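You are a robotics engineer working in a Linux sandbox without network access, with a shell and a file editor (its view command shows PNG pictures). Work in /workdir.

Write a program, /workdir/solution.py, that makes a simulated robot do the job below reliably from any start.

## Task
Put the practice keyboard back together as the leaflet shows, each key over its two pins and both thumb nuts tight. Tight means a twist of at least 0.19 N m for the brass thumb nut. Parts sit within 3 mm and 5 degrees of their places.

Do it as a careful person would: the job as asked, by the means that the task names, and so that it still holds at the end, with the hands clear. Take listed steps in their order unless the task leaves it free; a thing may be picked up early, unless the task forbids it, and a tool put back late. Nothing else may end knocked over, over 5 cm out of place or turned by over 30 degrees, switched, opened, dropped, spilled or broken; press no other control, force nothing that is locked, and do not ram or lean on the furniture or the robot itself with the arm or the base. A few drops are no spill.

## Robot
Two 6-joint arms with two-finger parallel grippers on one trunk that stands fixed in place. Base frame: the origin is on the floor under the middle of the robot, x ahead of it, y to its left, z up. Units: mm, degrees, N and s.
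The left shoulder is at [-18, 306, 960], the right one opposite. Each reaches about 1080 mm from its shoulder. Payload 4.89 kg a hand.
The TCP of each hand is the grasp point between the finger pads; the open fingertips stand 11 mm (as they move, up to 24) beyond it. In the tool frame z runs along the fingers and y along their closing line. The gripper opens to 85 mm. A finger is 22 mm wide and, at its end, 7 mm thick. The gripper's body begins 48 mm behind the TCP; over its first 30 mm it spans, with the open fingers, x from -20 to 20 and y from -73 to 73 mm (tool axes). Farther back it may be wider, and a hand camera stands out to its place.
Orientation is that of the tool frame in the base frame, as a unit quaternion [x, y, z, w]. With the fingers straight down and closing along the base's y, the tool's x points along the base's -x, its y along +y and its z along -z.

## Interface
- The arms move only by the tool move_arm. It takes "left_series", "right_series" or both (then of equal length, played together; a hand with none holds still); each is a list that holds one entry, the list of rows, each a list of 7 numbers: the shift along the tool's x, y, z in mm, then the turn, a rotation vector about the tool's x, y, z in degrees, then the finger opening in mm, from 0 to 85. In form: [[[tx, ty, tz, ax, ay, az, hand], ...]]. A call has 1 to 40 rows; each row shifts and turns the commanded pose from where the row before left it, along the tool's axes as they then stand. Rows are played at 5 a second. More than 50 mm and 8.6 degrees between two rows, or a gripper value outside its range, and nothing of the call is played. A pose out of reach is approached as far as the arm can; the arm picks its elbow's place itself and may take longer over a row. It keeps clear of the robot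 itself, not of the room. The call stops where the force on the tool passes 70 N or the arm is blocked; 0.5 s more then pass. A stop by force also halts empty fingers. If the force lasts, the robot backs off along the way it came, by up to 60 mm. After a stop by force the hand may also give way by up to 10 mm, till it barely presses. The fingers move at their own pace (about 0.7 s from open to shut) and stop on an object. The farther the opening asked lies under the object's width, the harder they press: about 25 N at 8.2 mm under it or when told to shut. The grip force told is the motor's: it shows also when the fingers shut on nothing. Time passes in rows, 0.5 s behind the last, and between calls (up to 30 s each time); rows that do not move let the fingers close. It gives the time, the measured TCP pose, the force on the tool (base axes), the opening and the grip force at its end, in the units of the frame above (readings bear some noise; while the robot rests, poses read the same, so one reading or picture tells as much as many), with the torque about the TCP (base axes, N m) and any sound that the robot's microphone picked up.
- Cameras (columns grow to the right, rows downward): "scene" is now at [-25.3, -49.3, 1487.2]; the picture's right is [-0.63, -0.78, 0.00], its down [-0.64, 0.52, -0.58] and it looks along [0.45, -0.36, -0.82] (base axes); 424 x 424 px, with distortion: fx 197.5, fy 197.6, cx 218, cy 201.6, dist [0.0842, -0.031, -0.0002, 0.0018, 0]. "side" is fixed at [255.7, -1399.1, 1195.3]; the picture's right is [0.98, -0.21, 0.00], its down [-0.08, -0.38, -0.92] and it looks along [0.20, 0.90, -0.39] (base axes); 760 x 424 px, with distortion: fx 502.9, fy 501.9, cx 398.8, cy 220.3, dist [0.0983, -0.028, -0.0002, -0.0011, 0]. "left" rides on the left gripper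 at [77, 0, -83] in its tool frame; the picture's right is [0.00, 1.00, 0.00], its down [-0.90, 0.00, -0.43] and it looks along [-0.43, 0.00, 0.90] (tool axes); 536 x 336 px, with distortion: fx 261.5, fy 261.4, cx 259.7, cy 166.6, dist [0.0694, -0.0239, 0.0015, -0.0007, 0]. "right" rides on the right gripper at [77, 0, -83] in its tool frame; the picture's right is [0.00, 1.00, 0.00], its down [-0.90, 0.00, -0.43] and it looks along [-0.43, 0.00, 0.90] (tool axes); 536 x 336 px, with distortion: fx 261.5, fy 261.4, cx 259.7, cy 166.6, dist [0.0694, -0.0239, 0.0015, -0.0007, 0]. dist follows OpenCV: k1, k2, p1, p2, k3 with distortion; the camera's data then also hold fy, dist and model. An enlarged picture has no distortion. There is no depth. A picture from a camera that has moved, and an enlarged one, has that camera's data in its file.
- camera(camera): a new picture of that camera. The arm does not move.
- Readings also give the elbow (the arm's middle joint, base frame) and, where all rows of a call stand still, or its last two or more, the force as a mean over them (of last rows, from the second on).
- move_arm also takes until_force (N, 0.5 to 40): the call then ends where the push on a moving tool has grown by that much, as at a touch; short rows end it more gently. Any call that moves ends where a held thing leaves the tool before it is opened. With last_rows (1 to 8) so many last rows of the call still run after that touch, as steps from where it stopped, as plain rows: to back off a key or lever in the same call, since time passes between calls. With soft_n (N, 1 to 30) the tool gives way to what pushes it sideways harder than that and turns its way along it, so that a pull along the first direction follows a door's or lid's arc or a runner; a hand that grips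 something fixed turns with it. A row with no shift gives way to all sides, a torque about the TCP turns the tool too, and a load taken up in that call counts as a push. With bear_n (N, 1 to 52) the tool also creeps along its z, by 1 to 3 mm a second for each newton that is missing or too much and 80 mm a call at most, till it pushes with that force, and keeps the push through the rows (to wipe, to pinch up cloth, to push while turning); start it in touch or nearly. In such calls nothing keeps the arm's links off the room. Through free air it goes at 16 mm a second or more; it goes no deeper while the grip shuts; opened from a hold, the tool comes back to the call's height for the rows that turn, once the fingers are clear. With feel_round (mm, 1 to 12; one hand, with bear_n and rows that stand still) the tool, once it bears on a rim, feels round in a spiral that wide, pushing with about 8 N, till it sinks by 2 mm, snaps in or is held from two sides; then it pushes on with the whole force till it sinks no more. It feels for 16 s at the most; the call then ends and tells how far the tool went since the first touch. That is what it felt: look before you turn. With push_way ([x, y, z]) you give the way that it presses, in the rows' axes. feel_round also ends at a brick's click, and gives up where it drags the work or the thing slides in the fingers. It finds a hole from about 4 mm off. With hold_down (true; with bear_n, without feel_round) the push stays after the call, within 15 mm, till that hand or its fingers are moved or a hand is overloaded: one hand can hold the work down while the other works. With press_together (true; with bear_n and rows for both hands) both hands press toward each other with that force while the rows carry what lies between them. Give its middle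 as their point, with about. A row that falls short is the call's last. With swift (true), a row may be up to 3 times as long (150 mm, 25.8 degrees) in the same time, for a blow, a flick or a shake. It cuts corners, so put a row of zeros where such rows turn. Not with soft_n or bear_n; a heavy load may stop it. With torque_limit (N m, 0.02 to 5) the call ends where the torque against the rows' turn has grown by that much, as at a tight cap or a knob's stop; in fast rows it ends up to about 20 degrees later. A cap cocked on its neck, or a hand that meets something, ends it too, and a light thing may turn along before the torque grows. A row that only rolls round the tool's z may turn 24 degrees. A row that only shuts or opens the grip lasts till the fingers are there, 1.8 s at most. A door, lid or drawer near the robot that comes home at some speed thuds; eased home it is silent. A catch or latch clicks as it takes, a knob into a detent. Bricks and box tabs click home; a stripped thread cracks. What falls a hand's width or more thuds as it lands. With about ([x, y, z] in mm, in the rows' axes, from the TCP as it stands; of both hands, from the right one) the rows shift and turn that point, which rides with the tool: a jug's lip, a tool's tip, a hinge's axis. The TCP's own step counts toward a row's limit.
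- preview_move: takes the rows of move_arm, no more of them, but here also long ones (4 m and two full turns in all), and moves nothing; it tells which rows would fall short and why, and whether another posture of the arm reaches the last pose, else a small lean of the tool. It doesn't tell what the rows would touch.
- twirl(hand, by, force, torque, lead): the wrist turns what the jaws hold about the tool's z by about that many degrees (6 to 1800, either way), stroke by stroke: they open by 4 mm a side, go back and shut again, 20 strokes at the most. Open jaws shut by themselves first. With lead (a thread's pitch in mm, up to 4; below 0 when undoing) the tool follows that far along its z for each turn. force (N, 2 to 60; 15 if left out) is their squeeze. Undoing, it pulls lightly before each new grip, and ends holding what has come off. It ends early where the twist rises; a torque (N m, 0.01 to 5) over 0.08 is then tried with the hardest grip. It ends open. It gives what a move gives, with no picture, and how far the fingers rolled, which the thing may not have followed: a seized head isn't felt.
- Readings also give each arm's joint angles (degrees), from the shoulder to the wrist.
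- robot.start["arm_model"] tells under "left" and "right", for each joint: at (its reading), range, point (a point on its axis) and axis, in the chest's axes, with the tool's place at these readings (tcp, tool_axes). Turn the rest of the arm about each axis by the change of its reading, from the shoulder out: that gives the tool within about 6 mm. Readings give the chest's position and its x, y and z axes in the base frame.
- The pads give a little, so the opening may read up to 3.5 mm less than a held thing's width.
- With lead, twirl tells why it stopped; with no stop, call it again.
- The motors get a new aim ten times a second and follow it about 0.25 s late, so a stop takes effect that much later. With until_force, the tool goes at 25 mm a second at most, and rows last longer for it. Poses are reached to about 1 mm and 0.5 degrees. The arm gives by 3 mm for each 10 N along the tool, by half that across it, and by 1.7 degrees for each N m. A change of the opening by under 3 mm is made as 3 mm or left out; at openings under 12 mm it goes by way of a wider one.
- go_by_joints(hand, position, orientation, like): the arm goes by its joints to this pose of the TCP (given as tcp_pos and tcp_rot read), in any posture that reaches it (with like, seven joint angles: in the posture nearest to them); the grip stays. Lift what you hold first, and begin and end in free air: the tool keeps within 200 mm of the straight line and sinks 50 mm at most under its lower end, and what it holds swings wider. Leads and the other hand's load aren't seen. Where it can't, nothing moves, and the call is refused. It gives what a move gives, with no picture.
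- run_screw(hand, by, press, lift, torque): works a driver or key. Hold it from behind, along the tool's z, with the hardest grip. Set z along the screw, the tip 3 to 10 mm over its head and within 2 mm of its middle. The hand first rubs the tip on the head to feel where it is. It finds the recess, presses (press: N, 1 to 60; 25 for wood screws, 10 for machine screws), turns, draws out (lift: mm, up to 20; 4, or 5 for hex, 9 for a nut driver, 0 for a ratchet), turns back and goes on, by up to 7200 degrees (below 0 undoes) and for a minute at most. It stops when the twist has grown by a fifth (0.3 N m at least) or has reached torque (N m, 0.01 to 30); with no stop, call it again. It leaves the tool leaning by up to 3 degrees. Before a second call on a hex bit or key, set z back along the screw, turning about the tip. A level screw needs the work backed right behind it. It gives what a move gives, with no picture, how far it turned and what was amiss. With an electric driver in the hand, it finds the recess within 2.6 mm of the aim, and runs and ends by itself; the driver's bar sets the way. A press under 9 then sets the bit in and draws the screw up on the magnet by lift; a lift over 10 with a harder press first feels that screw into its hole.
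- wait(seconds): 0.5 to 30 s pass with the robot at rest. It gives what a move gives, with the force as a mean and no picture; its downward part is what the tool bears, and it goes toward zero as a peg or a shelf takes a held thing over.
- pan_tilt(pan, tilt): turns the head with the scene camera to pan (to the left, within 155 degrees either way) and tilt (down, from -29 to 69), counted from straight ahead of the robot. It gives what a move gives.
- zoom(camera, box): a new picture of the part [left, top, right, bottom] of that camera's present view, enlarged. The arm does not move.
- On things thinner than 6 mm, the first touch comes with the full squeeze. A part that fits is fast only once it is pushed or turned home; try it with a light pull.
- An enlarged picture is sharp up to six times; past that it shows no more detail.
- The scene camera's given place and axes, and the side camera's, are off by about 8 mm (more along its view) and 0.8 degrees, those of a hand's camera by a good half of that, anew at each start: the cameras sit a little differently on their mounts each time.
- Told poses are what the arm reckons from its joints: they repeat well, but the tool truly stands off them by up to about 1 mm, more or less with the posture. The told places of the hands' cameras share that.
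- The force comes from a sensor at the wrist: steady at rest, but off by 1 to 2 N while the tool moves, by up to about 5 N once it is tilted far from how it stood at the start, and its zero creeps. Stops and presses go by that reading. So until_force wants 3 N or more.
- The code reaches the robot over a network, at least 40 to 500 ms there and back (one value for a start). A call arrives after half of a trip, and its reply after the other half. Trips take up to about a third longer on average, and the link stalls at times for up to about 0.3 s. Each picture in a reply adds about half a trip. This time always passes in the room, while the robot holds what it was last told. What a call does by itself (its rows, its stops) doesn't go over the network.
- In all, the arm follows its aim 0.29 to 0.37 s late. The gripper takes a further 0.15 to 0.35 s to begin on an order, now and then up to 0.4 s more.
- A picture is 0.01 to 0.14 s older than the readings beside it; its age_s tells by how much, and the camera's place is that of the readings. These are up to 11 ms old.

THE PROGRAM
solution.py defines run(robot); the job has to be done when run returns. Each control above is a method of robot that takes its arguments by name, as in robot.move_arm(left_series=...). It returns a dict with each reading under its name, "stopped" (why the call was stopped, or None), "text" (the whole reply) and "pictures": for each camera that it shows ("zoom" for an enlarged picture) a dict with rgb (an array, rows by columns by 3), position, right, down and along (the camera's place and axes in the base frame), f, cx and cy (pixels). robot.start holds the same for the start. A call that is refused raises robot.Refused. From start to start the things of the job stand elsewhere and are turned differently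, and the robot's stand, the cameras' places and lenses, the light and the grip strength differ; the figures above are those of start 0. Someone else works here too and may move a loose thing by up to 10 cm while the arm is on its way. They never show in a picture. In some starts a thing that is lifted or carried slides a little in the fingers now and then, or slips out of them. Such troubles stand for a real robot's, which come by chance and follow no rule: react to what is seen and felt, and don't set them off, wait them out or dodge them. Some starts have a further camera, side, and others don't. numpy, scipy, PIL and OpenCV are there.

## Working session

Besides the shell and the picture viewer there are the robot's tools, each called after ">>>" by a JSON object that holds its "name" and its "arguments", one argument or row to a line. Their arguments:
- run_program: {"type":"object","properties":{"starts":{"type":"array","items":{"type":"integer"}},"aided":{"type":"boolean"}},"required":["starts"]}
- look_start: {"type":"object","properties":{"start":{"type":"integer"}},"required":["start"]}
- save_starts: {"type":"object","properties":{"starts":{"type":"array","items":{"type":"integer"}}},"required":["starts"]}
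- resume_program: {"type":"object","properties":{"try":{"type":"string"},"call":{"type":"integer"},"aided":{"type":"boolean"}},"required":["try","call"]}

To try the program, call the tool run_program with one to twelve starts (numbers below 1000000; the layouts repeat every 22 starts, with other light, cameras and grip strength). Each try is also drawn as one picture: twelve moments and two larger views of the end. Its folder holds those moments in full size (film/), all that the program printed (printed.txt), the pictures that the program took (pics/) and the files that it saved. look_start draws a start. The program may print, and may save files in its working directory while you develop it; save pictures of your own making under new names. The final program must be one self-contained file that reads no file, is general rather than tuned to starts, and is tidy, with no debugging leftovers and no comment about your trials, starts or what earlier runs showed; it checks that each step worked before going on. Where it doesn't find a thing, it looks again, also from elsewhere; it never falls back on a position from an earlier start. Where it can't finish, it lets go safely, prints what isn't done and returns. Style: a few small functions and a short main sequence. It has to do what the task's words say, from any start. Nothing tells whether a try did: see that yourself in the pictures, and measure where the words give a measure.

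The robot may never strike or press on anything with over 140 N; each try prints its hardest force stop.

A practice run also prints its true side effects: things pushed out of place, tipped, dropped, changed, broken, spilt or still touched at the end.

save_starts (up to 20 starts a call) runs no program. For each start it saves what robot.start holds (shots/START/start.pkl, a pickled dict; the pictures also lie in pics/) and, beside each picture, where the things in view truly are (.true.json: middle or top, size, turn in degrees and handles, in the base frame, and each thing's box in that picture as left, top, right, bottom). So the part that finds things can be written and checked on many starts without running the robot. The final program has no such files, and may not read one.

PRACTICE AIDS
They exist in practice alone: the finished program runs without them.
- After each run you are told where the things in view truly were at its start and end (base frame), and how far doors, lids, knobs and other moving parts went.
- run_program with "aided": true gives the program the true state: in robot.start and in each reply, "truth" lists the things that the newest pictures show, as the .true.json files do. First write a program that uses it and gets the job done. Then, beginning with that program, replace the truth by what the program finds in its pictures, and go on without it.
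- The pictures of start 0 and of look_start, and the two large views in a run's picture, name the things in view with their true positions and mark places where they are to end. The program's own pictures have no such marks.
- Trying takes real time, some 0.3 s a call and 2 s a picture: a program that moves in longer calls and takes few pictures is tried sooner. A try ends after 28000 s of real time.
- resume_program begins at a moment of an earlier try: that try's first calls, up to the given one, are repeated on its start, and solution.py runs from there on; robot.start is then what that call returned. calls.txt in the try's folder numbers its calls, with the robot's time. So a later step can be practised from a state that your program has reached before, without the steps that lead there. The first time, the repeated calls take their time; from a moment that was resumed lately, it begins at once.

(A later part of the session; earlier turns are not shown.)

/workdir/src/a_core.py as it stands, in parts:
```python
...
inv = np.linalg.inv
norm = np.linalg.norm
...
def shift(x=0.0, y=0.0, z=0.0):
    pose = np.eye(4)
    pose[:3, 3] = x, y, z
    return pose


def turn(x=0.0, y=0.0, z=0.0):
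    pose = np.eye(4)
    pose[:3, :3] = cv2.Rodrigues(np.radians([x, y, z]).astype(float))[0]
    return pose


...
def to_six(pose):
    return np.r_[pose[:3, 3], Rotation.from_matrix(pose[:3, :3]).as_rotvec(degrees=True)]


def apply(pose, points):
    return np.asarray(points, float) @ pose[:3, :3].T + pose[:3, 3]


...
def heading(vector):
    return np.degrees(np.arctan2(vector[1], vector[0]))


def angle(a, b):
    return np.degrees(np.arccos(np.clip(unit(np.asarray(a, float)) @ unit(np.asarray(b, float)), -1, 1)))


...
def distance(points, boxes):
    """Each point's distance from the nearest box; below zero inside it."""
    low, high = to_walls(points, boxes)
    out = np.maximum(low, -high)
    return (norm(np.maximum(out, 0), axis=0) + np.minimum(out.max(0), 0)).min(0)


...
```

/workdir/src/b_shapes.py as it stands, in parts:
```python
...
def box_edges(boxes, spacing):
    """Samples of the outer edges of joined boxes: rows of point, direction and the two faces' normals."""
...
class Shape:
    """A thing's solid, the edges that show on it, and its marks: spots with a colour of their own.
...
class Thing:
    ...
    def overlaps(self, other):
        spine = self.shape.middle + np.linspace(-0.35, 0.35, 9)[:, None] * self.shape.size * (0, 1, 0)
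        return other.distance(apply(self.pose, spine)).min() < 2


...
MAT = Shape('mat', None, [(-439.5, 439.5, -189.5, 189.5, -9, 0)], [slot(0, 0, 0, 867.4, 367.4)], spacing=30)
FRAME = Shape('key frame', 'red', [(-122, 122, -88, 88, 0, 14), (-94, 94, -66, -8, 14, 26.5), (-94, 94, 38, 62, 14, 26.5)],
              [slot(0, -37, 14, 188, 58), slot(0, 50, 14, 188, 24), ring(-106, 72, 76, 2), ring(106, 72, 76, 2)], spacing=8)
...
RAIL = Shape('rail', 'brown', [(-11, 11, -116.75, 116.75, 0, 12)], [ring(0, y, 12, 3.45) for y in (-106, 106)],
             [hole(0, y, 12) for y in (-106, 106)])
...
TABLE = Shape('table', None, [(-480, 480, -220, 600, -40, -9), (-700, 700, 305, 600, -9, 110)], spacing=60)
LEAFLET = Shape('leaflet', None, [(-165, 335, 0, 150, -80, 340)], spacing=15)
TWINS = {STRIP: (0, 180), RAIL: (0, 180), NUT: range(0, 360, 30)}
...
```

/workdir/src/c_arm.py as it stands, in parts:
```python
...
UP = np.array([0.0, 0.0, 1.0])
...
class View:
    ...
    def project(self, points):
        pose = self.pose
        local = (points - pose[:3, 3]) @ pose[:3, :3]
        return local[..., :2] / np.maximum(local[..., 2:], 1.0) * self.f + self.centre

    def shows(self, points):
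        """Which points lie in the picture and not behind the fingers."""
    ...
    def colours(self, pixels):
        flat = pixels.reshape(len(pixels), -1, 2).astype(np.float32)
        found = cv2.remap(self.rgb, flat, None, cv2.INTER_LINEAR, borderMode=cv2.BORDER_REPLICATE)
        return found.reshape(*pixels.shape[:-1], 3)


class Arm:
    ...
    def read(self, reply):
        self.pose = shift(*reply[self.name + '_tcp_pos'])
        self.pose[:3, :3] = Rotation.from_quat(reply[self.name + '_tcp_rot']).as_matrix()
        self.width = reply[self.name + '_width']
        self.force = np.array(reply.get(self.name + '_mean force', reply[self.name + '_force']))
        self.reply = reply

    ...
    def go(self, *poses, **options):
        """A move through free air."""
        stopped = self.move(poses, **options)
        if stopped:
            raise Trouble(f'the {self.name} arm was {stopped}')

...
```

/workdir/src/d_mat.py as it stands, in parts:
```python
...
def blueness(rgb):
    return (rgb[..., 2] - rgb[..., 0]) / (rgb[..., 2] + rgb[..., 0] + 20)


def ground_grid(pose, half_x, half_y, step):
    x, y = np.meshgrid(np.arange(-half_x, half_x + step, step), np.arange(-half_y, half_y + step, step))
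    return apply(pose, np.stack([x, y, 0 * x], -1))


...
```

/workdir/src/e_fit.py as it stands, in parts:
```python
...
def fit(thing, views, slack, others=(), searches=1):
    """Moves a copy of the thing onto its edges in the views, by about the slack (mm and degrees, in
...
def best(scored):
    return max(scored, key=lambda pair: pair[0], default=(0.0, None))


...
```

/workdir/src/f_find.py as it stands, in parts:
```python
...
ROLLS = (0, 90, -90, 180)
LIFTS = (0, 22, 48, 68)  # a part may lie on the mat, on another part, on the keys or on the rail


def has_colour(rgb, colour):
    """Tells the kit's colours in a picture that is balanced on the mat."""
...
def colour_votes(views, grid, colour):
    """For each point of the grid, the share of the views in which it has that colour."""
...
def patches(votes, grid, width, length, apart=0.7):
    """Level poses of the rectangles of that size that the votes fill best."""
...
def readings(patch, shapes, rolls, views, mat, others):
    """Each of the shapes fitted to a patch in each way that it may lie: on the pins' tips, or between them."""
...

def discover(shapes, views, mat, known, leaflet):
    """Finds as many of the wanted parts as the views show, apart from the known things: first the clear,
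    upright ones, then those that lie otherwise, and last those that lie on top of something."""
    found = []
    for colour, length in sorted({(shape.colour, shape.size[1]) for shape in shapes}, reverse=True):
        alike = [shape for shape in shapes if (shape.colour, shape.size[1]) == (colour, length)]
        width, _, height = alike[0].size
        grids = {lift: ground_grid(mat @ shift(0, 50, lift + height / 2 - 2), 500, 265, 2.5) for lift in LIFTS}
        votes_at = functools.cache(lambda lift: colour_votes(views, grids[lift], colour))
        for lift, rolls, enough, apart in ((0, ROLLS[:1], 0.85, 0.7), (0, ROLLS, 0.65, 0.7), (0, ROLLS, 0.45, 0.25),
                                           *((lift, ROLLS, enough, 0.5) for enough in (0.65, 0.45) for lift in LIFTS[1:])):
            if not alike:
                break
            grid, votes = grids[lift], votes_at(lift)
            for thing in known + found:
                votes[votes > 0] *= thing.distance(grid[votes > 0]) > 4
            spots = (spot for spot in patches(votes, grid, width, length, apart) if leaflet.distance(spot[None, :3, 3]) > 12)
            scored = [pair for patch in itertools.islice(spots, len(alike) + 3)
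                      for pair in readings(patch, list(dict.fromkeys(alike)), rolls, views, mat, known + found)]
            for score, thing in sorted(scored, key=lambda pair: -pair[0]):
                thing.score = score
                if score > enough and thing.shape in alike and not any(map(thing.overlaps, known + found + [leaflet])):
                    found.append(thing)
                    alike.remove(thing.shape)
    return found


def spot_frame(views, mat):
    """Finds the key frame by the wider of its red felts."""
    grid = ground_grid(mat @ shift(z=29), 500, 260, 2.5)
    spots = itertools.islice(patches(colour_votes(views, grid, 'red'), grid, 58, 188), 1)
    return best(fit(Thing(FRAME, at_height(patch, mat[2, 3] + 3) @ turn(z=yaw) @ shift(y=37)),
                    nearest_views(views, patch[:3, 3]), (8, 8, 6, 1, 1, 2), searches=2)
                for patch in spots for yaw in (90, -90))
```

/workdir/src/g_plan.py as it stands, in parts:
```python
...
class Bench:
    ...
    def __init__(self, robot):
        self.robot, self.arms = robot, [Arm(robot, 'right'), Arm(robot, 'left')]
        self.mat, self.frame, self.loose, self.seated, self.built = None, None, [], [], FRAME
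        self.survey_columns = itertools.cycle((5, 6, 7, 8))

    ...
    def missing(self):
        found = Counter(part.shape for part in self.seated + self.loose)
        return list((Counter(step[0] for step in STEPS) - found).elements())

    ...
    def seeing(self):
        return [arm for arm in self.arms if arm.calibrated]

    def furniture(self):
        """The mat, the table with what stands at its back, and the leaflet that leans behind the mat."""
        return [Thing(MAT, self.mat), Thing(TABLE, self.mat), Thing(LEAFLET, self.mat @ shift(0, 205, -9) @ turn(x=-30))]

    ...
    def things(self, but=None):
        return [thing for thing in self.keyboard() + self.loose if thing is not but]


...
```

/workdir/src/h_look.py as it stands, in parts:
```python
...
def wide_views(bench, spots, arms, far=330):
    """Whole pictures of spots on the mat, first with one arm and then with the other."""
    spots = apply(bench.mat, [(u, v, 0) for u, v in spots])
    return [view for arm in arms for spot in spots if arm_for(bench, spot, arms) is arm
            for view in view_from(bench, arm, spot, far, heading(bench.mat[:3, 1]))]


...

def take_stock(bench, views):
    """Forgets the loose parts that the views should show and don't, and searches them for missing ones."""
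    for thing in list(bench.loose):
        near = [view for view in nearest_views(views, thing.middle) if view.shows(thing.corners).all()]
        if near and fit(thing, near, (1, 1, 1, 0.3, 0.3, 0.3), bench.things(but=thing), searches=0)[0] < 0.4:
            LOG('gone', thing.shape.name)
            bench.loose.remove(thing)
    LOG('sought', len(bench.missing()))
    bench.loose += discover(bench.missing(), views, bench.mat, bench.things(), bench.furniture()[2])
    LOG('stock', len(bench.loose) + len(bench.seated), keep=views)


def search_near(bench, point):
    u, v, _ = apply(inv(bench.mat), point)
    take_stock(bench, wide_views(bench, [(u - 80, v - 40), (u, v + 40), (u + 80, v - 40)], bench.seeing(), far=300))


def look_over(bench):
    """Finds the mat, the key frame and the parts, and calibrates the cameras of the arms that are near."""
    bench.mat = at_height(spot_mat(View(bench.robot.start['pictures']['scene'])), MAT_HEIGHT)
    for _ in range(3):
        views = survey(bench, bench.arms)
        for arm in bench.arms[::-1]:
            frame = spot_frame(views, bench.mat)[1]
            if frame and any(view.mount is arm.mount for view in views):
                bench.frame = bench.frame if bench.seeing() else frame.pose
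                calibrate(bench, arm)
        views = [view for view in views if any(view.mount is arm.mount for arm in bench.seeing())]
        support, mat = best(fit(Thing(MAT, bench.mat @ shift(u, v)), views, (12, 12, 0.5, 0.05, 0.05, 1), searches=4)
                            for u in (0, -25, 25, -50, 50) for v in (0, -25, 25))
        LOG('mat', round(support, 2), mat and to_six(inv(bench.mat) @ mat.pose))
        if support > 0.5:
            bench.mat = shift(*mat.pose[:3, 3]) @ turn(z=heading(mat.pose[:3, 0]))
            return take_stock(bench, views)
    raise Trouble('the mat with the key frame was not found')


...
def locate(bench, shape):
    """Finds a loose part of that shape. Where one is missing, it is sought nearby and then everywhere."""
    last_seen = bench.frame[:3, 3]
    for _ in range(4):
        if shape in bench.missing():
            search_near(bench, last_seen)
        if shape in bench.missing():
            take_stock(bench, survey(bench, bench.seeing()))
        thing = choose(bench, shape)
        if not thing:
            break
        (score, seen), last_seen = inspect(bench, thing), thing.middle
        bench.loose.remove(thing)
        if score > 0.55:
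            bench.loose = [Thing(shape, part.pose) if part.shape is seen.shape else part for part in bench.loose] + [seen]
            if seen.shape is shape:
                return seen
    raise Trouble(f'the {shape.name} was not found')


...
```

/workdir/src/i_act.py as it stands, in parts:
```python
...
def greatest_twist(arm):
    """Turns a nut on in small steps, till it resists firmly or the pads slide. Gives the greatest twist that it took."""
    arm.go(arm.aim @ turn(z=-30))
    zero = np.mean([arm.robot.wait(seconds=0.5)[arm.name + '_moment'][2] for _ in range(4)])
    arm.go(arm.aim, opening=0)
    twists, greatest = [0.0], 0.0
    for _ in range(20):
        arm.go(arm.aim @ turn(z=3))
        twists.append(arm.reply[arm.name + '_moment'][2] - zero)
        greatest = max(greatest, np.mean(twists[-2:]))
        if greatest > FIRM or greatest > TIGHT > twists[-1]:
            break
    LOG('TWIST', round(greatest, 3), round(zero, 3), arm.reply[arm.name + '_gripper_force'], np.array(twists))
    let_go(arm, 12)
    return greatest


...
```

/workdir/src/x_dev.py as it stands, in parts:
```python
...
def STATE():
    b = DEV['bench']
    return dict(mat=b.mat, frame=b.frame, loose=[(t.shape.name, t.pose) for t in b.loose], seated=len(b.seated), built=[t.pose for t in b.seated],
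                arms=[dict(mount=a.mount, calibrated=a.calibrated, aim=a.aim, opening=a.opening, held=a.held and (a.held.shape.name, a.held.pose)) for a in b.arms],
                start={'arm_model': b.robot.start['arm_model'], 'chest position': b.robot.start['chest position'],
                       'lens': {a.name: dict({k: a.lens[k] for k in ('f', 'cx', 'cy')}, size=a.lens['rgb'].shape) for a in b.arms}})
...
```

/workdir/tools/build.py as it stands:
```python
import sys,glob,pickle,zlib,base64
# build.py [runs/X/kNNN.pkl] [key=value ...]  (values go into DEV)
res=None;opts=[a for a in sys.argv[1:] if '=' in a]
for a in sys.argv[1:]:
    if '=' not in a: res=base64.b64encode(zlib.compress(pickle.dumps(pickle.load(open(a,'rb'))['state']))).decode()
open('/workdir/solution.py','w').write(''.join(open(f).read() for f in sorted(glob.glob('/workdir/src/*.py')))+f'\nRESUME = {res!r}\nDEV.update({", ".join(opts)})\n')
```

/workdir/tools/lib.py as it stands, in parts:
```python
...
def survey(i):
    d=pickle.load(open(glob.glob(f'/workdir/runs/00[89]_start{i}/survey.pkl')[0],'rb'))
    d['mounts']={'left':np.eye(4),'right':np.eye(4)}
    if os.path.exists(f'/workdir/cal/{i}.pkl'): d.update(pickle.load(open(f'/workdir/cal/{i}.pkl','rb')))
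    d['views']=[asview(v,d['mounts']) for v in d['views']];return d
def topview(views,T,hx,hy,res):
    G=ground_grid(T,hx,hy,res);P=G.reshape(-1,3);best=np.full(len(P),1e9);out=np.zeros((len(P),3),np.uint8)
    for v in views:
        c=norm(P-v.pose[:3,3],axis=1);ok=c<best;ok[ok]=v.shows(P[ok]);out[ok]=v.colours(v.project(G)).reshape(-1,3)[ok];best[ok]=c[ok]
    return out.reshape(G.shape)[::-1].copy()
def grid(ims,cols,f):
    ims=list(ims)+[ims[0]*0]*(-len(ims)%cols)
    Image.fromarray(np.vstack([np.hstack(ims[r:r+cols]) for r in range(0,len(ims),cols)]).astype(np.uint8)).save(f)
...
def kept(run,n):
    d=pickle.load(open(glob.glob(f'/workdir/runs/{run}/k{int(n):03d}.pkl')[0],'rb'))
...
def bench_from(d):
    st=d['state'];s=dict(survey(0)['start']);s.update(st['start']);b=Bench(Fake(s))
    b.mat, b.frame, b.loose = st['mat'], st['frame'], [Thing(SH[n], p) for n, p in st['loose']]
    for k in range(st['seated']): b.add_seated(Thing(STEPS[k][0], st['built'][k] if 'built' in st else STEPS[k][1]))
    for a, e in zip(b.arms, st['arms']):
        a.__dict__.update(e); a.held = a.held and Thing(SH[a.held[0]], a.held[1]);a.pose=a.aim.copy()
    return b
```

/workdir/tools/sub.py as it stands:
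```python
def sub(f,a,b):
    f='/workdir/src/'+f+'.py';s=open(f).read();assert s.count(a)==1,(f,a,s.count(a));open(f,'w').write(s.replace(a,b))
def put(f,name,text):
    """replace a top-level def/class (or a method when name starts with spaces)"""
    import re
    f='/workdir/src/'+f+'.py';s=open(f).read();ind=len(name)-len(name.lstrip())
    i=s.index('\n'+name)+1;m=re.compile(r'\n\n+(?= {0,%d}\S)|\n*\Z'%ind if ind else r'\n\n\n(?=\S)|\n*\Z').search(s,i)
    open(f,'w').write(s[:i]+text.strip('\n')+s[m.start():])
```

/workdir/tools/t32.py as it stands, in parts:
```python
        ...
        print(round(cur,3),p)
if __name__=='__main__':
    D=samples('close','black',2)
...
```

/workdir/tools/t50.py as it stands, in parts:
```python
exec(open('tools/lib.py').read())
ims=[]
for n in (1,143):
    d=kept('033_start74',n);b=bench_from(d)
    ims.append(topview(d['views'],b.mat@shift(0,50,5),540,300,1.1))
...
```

View /workdir/view/m.png

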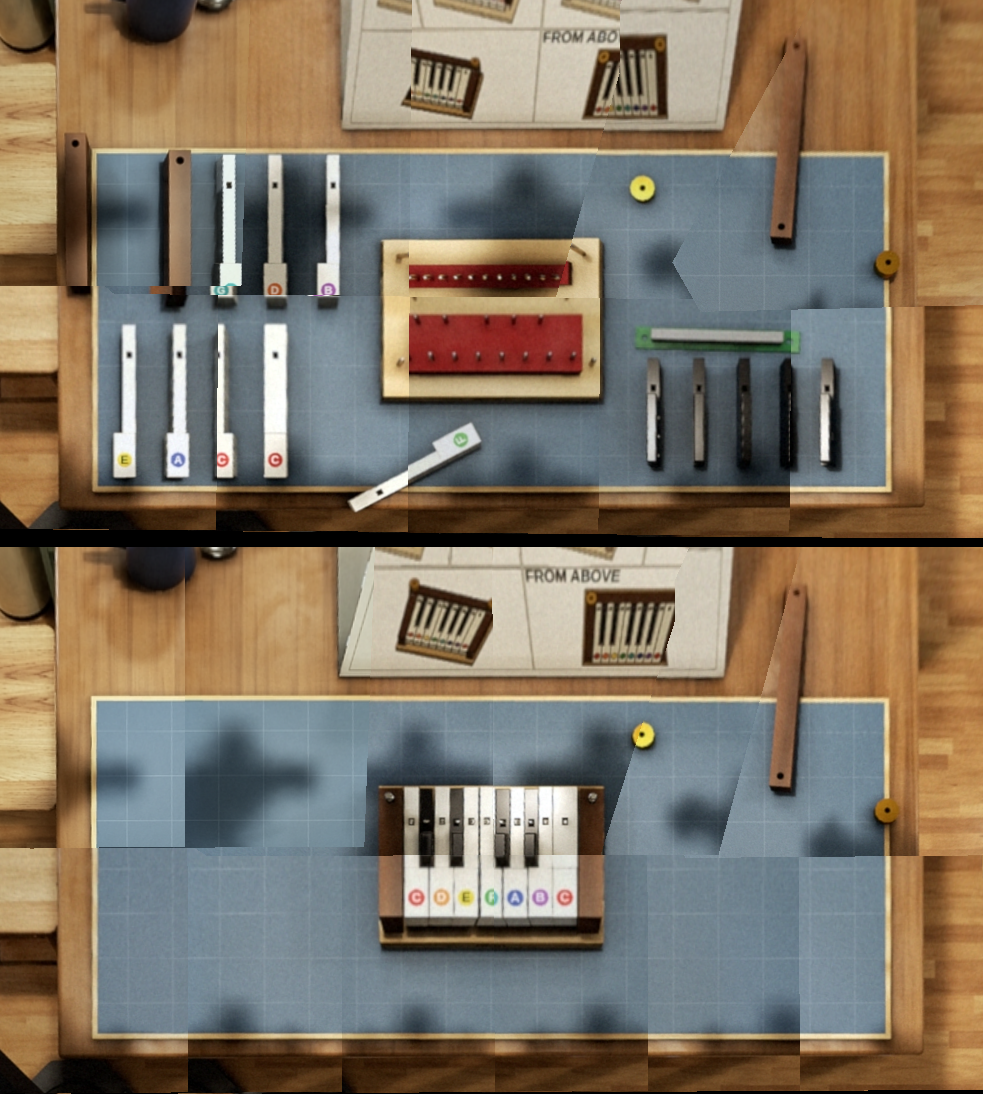

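```bash
cd /workdir && export OMP_NUM_THREADS=1; cat > tools/t51.py <<'EOF'
exec(open('tools/lib.py').read())
def votes2(views, grid, colour, thr):
    votes, count = np.zeros((2, *grid.shape[:2]), np.float32)
    for view in views:
        shown = view.shows(grid.reshape(-1, 3)).reshape(votes.shape)
        rgb = view.colours(view.project(grid))
        mat = rgb[shown & (blueness(rgb) > 0.01) & (rgb.min(2) > 40) & (rgb.max(2) < 220)]
        if len(mat) > 300:
            balanced = rgb / np.percentile(mat, 60, axis=0) * (100, 125, 150)
            balanced[rgb.min(2) > 215] = 255
            ground = cv2.medianBlur(np.uint8(rgb), 41)
            odd = abs(np.log((rgb + 5) / (ground + 5.0))).max(2) > thr
            votes += shown & has_colour(balanced, colour) & odd
            count += shown
    return votes / np.maximum(count, 1)
if __name__=='__main__':
    ims=[]
    for run,n in (('033_start74',1),('033_start74',143),('033_start90',1),('033_start79',1)):
        d=kept(run,n);b=bench_from(d);G=ground_grid(b.mat@shift(0,65,4),500,280,2.5)
        for thr in (-1,0.12,0.2): ims.append(np.repeat(votes2(d['views'],G,'brown',thr)[::-1,:,None]*255,3,2))
    grid(ims,3,'view/m.png')
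EOF
python tools/t51.py; grep -h "] close " runs/0{25,29,33}_start*/log.txt | awk '{k=$4; if ($5=="dot"||$6=="dot") k="white"; a[k]=a[k]" "$3} END {for (k in a) print k, a[k]}' | python -c "
import sys
for l in sys.stdin:
    k,*v=l.split();v=sorted(map(float,v));print(k,len(v),v[:22],v[len(v)//2])"
```

```text
rail 49 [0.16, 0.22, 0.32, 0.33, 0.39, 0.42, 0.56, 0.6, 0.61, 0.61, 0.62, 0.89, 0.94, 0.97, 1.0, 1.0, 1.01, 1.03, 1.04, 1.04, 1.05, 1.06] 1.07
cheek 79 [0.84, 0.86, 0.89, 0.93, 0.95, 0.95, 0.96, 0.97, 0.98, 0.98, 0.98, 0.98, 0.98, 0.99, 0.99, 0.99, 0.99, 1.0, 1.0, 1.0, 1.0, 1.01] 1.04
white 323 [0.88, 0.89, 0.89, 0.89, 0.9, 0.9, 0.91, 0.94, 0.95, 0.95, 0.95, 0.95, 0.96, 0.96, 0.97, 0.98, 0.98, 0.99, 0.99, 0.99, 0.99, 0.99] 1.12
thumb 104 [0.71, 0.75, 0.76, 0.77, 0.77, 0.77, 0.78, 0.78, 0.78, 0.79, 0.79, 0.79, 0.79, 0.79, 0.79, 0.79, 0.8, 0.8, 0.8, 0.8, 0.8, 0.8] 0.83
black 196 [0.63, 0.65, 0.65, 0.67, 0.68, 0.69, 0.69, 0.69, 0.69, 0.7, 0.7, 0.71, 0.71, 0.71, 0.71, 0.71, 0.72, 0.72, 0.72, 0.72, 0.72, 0.72] 0.78
contact 46 [0.94, 0.97, 0.99, 1.03, 1.03, 1.04, 1.05, 1.05, 1.05, 1.05, 1.06, 1.06, 1.07, 1.07, 1.08, 1.08, 1.08, 1.08, 1.09, 1.09, 1.09, 1.09] 1.09
```

View /workdir/view/m.png

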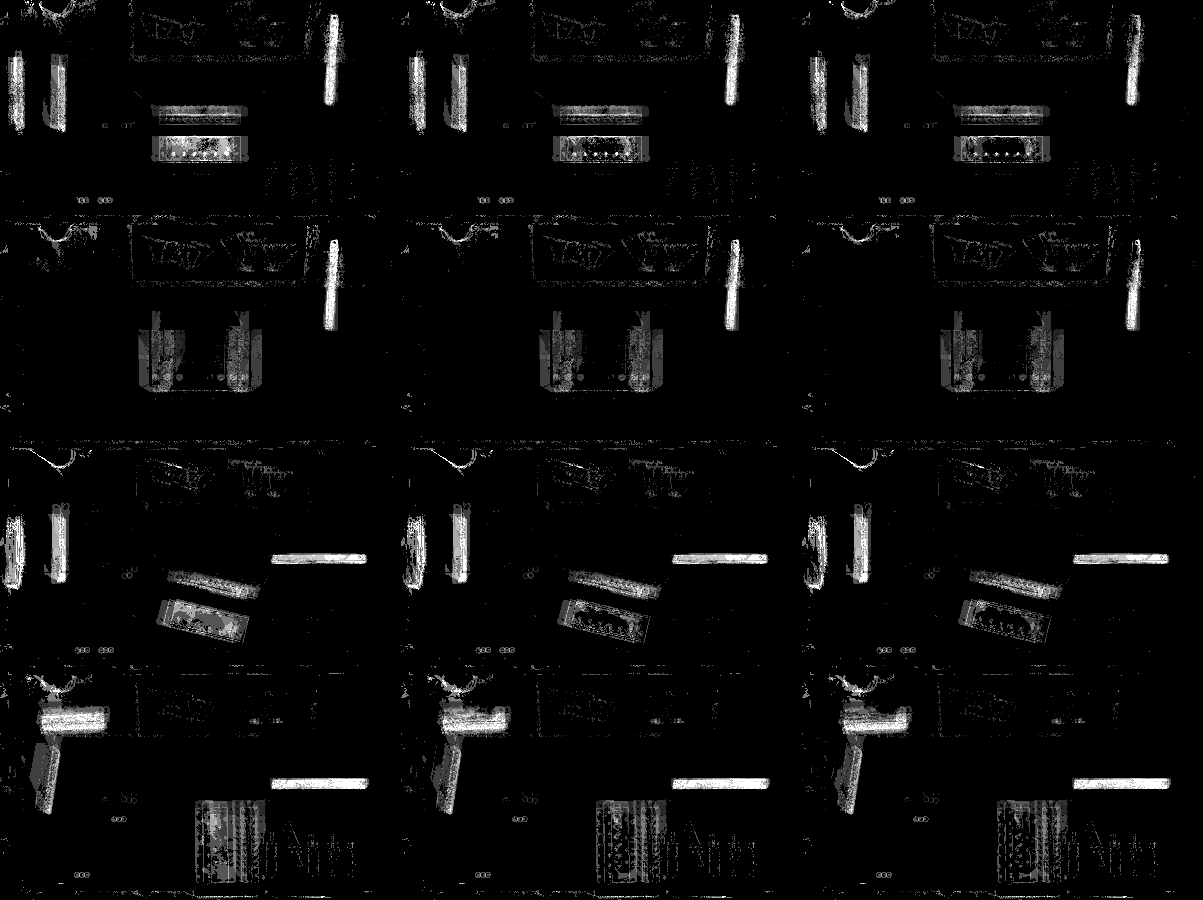

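```bash
cd /workdir && export OMP_NUM_THREADS=1; cat > tools/t52.py <<'EOF'
exec(open('tools/lib.py').read())
d=kept('033_start74',143);b=bench_from(d);L=b.furniture()[2]
G=ground_grid(b.mat@shift(0,50,4),500,265,2.5)
p=next(patches(colour_votes(d['views'],G,'brown'),G,22,233));print(apply(inv(b.mat),p[:3,3]),L.distance(p[None,:3,3]))
s,t=best(readings(p,[RAIL],ROLLS,d['views'],b.mat,b.things()));print(s,t.overlaps(L))
ims=[]
runs=sorted(glob.glob('runs/029_start*')+glob.glob('runs/033_start*'),key=lambda r:int(r.split('start')[1])%22)
for r in runs:
    d=kept(r[5:],1);b=bench_from(d)
    im=topview(d['views'],b.mat@shift(0,205,-9)@turn(x=60)@shift(50,60),400,110,2.2);cv2.putText(im,str(int(r.split('start')[1])%22),(2,18),0,.6,(255,0,0),2)
    for u in (-165,335): im[:,int((u-50+400)/2.2)]=(0,255,0)
    im[int(170/2.2),::4]=(0,255,0);ims.append(im)
grid(ims,3,'view/m.png')
EOF
python tools/t52.py
```

```text
[327.5 192.5   4. ] [17.33]
1.0124621737342738 True
```

View /workdir/view/m.png

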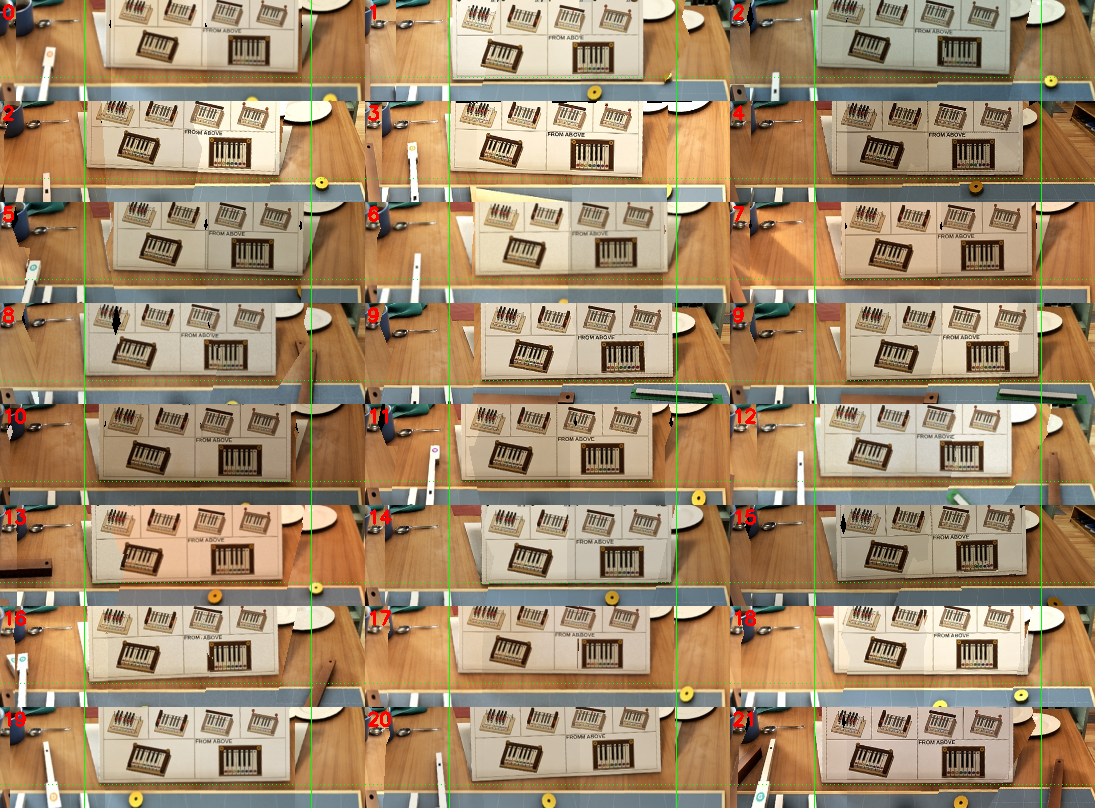

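```bash
cd /workdir && export OMP_NUM_THREADS=1; cat > tools/e1.py <<'EOF'
from sub import *
sub('b_shapes',"LEAFLET = Shape('leaflet', None, [(-165, 335, 0, 150, -80, 340)], spacing=15)",
"LEAFLET = Shape('leaflet', None, [(-215, 215, 0, 150, -80, 340)], [box_edges([(-211, 211, 0, 1, 0, 297)], 12)],\n                spacing=15, solid=False)")
sub('f_find',"def spot_frame(",'''def spot_leaflet(views, mat):
    """Finds the leaflet, which leans behind the mat, by its foot and its sides."""
    return best(fit(Thing(LEAFLET, mat @ shift(u, v, -MAT.size[2]) @ turn(x=-30)), views, (9, 9, 4, 1, 1, 2), searches=3)
                for u in range(-160, 161, 20) for v in (205, 225))


def spot_frame(''')
sub('f_find',"def discover(shapes, views, mat, known, leaflet):","def discover(shapes, views, mat, known, leaflet, least):")
sub('f_find',"            if not alike:\n                break\n","            if not alike or enough < least:\n                continue\n")
sub('f_find',"shift(0, 50, lift + height / 2 - 2), 500, 265, 2.5)","shift(0, 65, lift + height / 2 - 2), 500, 280, 2.5)")
sub('f_find',"((0, ROLLS[:1], 0.85, 0.7), (0, ROLLS, 0.65, 0.7), (0, ROLLS, 0.45, 0.25),\n                                           *((lift, ROLLS, enough, 0.5) for enough in (0.65, 0.45) for lift in LIFTS[1:])):",
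"((0, ROLLS[:1], CLEAR, 0.7), (0, ROLLS, FAIR, 0.7), (0, ROLLS, FAIR, 0.25),\n                                           *((lift, ROLLS, FAIR, 0.5) for lift in LIFTS[1:]),\n                                           *((lift, ROLLS, FAINT, 0.5 if lift else 0.25) for lift in LIFTS)):")
sub('f_find',"on the keys or on the rail\n","on the keys or on the rail\nCLEAR, FAIR, FAINT = 0.85, 0.65, 0.45  # scores of a match\n")
sub('f_find',"""    upright ones, then those that lie otherwise, and last those that lie on top of something.""","""    upright ones, then those that lie otherwise or on top of something, and last faint ones, down to the least score.""")
sub('g_plan',"Thing(LEAFLET, self.mat @ shift(0, 205, -9) @ turn(x=-30))]","self.leaflet]")
sub('g_plan',"        self.mat, self.frame, self.loose, self.seated, self.built = None, None, [], [], FRAME\n","        self.mat = self.frame = self.leaflet = None\n        self.loose, self.seated, self.built = [], [], FRAME\n")
sub('h_look',"def take_stock(bench, views):","def take_stock(bench, views, least=FAINT):")
sub('h_look',"bench.things(), bench.furniture()[2])","bench.things(), bench.leaflet, least)")
put('h_look','def search_near','''
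def search_near(bench, point):
    """Takes stock round a point, leaving faint matches out. Gives the pictures."""
    u, v, _ = apply(inv(bench.mat), point)
    views = wide_views(bench, [(u - 80, v - 40), (u, v + 40), (u + 80, v - 40)], bench.seeing(), far=300)
    take_stock(bench, views, FAIR)
    return views
''')
sub('h_look',"""            search_near(bench, last_seen)
        if shape in bench.missing():
            take_stock(bench, survey(bench, bench.seeing()))
""","""            views = search_near(bench, last_seen)
            if shape in bench.missing():
                take_stock(bench, views + survey(bench, bench.seeing()))
""")
sub('i_act',"""    for _ in range(20):
        arm.go(arm.aim @ turn(z=3))
""","""    for _ in range(30):
        arm.go(arm.aim @ turn(z=2))
""")
sub('i_act',"greatest = max(greatest, np.mean(twists[-2:]))","greatest = max(greatest, np.mean(twists[-2:]), twists[-1] - 0.03)")
EOF
cd tools && python e1.py && cd .. && cat > tools/t53.py <<'EOF'
exec(open('tools/lib.py').read())
runs=sorted(glob.glob('runs/029_start*')+glob.glob('runs/033_start*')+glob.glob('runs/025_start*'),key=lambda r:int(r.split('start')[1])%22)
for r in runs:
    d=kept(r[5:],1);b=bench_from(d);t0=time.time()
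    s,L=spot_leaflet(d['views'],b.mat);p=inv(b.mat)@L.pose
    print(int(r.split('start')[1])%22,round(s,2),p[:3,3].round(),round(heading(p[:3,0]),1),round(angle(p[:3,2],UP),1),round(time.time()-t0,1),end=' | ')
EOF
python tools/t53.py
```

```text
0 0.88 [ 95. 220.  -4.] -1.8 30.4 1.9 | 1 0.84 [ 49. 198.  -3.] -0.1 30.6 1.8 | 2 0.9 [ 53. 218.  -5.] -2.3 30.1 1.7 | 2 0.89 [ 53. 219.  -4.] -2.2 30.1 1.6 | 3 0.92 [ 47. 212.  -3.] -1.9 30.2 1.5 | 4 0.89 [ 85. 212.  -4.] 0.1 30.6 1.5 | 4 0.9 [ 85. 210.  -3.] -0.2 31.1 1.5 | 5 0.89 [103. 218.  -4.] -1.9 30.3 1.6 | 5 0.92 [103. 218.  -4.] -2.0 30.1 1.6 | 6 0.85 [101. 215.  -4.] 1.0 30.6 1.7 | 7 0.88 [104. 208.  -4.] 0.9 30.5 1.6 | 7 0.88 [104. 208.  -3.] 0.8 30.7 1.6 | 8 0.92 [ 46. 214.  -5.] 0.1 29.7 1.7 | 8 0.94 [ 46. 213.  -4.] 0.2 30.1 1.6 | 9 0.9 [117. 208.  -4.] 1.3 30.4 1.6 | 9 0.91 [117. 208.  -4.] 1.2 30.4 1.6 | 10 0.9 [ 76. 204.  -4.] -0.7 30.2 1.6 | 10 0.89 [ 76. 205.  -4.] -0.6 30.2 1.6 | 11 0.89 [ 71. 207.  -4.] 0.2 30.2 1.6 | 11 0.89 [ 71. 207.  -4.] 0.1 30.4 1.6 | 12 0.9 [ 59. 214.  -5.] -0.2 30.0 1.7 | 13 0.86 [ 61. 206.  -6.] 1.4 29.0 1.7 | 14 0.92 [114. 201.  -4.] 0.4 30.3 1.6 | 15 0.88 [ 95. 215.  -4.] 2.3 30.4 1.6 | 15 0.89 [ 96. 214.  -4.] 2.2 30.2 1.6 | 16 0.87 [ 55. 216.  -4.] 2.3 30.3 1.6 | 16 0.88 [ 55. 217.  -5.] 2.4 29.7 1.7 | 17 0.91 [ 68. 225.  -4.] -0.4 30.4 1.7 | 18 0.9 [ 93. 226.  -4.] 0.4 29.9 1.7 | 18 0.85 [ 93. 225.  -3.] 0.3 30.7 1.7 | 19 0.9 [ 77. 208.  -4.] 0.5 30.4 1.7 | 19 0.9 [ 77. 209.  -4.] 0.6 30.6 1.6 | 20 0.92 [ 95. 220.  -4.] 3.0 30.4 1.6 | 20 0.9 [ 94. 220.  -3.] 3.0 30.4 1.6 | 21 0.88 [ 61. 206.  -4.] -0.2 30.3 1.7 | 21 0.89 [ 61. 207.  -5.] -0.1 30.0 1.7 | 
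```

```bash
cd /workdir && export OMP_NUM_THREADS=1; cat > tools/e1.py <<'EOF'
from sub import *
sub('b_shapes',"TWINS = ","""BACKDROP = Shape('room for the leaflet', None, [(-340, 340, 0, 150, -80, 340)], spacing=15)
LEANING = shift(0, 205, -9) @ turn(x=-30)
TWINS = """)
sub('f_find',"mat @ shift(u, v, -MAT.size[2]) @ turn(x=-30))","mat @ shift(u, v) @ LEANING)")
sub('f_find',"for v in (205, 225))","for v in (0, 20))")
sub('g_plan',"self.leaflet]","self.leaflet or Thing(BACKDROP, self.mat @ LEANING)]")
sub('h_look',"bench.leaflet, least)","bench.furniture()[2], least)")
sub('h_look',"            return take_stock(bench, views)\n","""            support, leaflet = spot_leaflet(views, bench.mat)
            LOG('leaflet', round(support, 2), to_six(inv(bench.mat) @ leaflet.pose))
            bench.leaflet = leaflet if support > 0.5 else None
            return take_stock(bench, views)
""")
sub('h_look',"Finds the mat, the key frame and the parts,","Finds the mat, the key frame, the leaflet and the parts,")
sub('x_dev',"dict(mat=b.mat, frame","dict(leaflet=b.leaflet and b.leaflet.pose, mat=b.mat, frame")
sub('x_dev',"        for k in range(st['seated'])","        b.leaflet = Thing(LEAFLET, st['leaflet']) if st.get('leaflet') is not None else None\n        for k in range(st['seated'])")
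EOF
cd tools && python e1.py && cd .. && cat > tools/t54.py <<'EOF'
exec(open('tools/lib.py').read())
def LOG(*a,**k): pass
runs=sorted(glob.glob('runs/029_start*')+glob.glob('runs/033_start*'),key=lambda r:int(r.split('start')[1])%22)
for r in runs:
    d=kept(r[5:],1);b=bench_from(d);t0=time.time();old=b.loose;b.loose=[]
    b.leaflet=spot_leaflet(d['views'],b.mat)[1];take_stock(b,d['views'])
    diff=[(t.shape.name,apply(inv(b.mat),t.middle).round()) for t in b.loose if not any(o.shape is t.shape and norm(o.middle-t.middle)<5 for o in old)]
    print(r[-2:],len(b.loose),f'{time.time()-t0:.0f}s',[(t.shape.name[:5],round(t.score,2)) for t in sorted(b.loose,key=lambda t:t.score)[:3]],diff,flush=True)
EOF
python tools/t54.py | sed 's/np.float64//g; s/array//g'
```

```text
66 19 32s [('black', (0.6)), ('black', (0.6)), ('black', (0.6))] []
67 19 15s [('thumb', (0.66)), ('thumb', (0.67)), ('black', (0.69))] []
68 19 16s [('black', (0.61)), ('black', (0.67)), ('black', (0.69))] []
90 19 11s [('cheek', (0.77)), ('thumb', (0.79)), ('black', (0.81))] []
69 19 11s [('thumb', (0.78)), ('thumb', (0.81)), ('black', (0.82))] []
70 19 14s [('black', (0.69)), ('black', (0.71)), ('black', (0.72))] []
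71 19 16s [('black', (0.69)), ('black', (0.7)), ('thumb', (0.73))] []
72 19 30s [('black', (0.59)), ('black', (0.61)), ('black', (0.62))] []
73 19 15s [('black', (0.73)), ('thumb', (0.75)), ('thumb', (0.75))] []
74 19 15s [('black', (0.67)), ('black', (0.68)), ('black', (0.68))] [('rail', ([328., 197.,   6.]))]
75 19 25s [('teal ', (0.54)), ('black', (0.78)), ('thumb', (0.78))] []
97 19 16s [('teal ', (0.7)), ('black', (0.76)), ('thumb', (0.77))] []
76 19 15s [('black', (0.69)), ('black', (0.72)), ('black', (0.72))] []
77 19 15s [('black', (0.74)), ('black', (0.76)), ('black', (0.76))] []
78 19 17s [('black', (0.69)), ('black', (0.69)), ('thumb', (0.71))] []
79 19 22s [('black', (0.65)), ('black', (0.66)), ('thumb', (0.67))] []
80 19 16s [('thumb', (0.71)), ('thumb', (0.74)), ('black', (0.74))] []
81 19 14s [('black', (0.7)), ('black', (0.7)), ('black', (0.73))] []
82 19 17s [('black', (0.71)), ('thumb', (0.73)), ('thumb', (0.74))] []
83 19 17s [('black', (0.66)), ('black', (0.66)), ('black', (0.68))] []
84 19 16s [('thumb', (0.74)), ('black', (0.76)), ('thumb', (0.78))] []
85 19 14s [('thumb', (0.67)), ('thumb', (0.69)), ('black', (0.69))] []
86 19 11s [('thumb', (0.7)), ('black', (0.7)), ('black', (0.73))] []
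87 19 12s [('black', (0.75)), ('thumb', (0.77)), ('thumb', (0.77))] []
```

```bash
cd /workdir && python tools/build.py limit=6000 && rm -rf bak/v8 && cp -r src bak/v8
```

```text
(no output)
```

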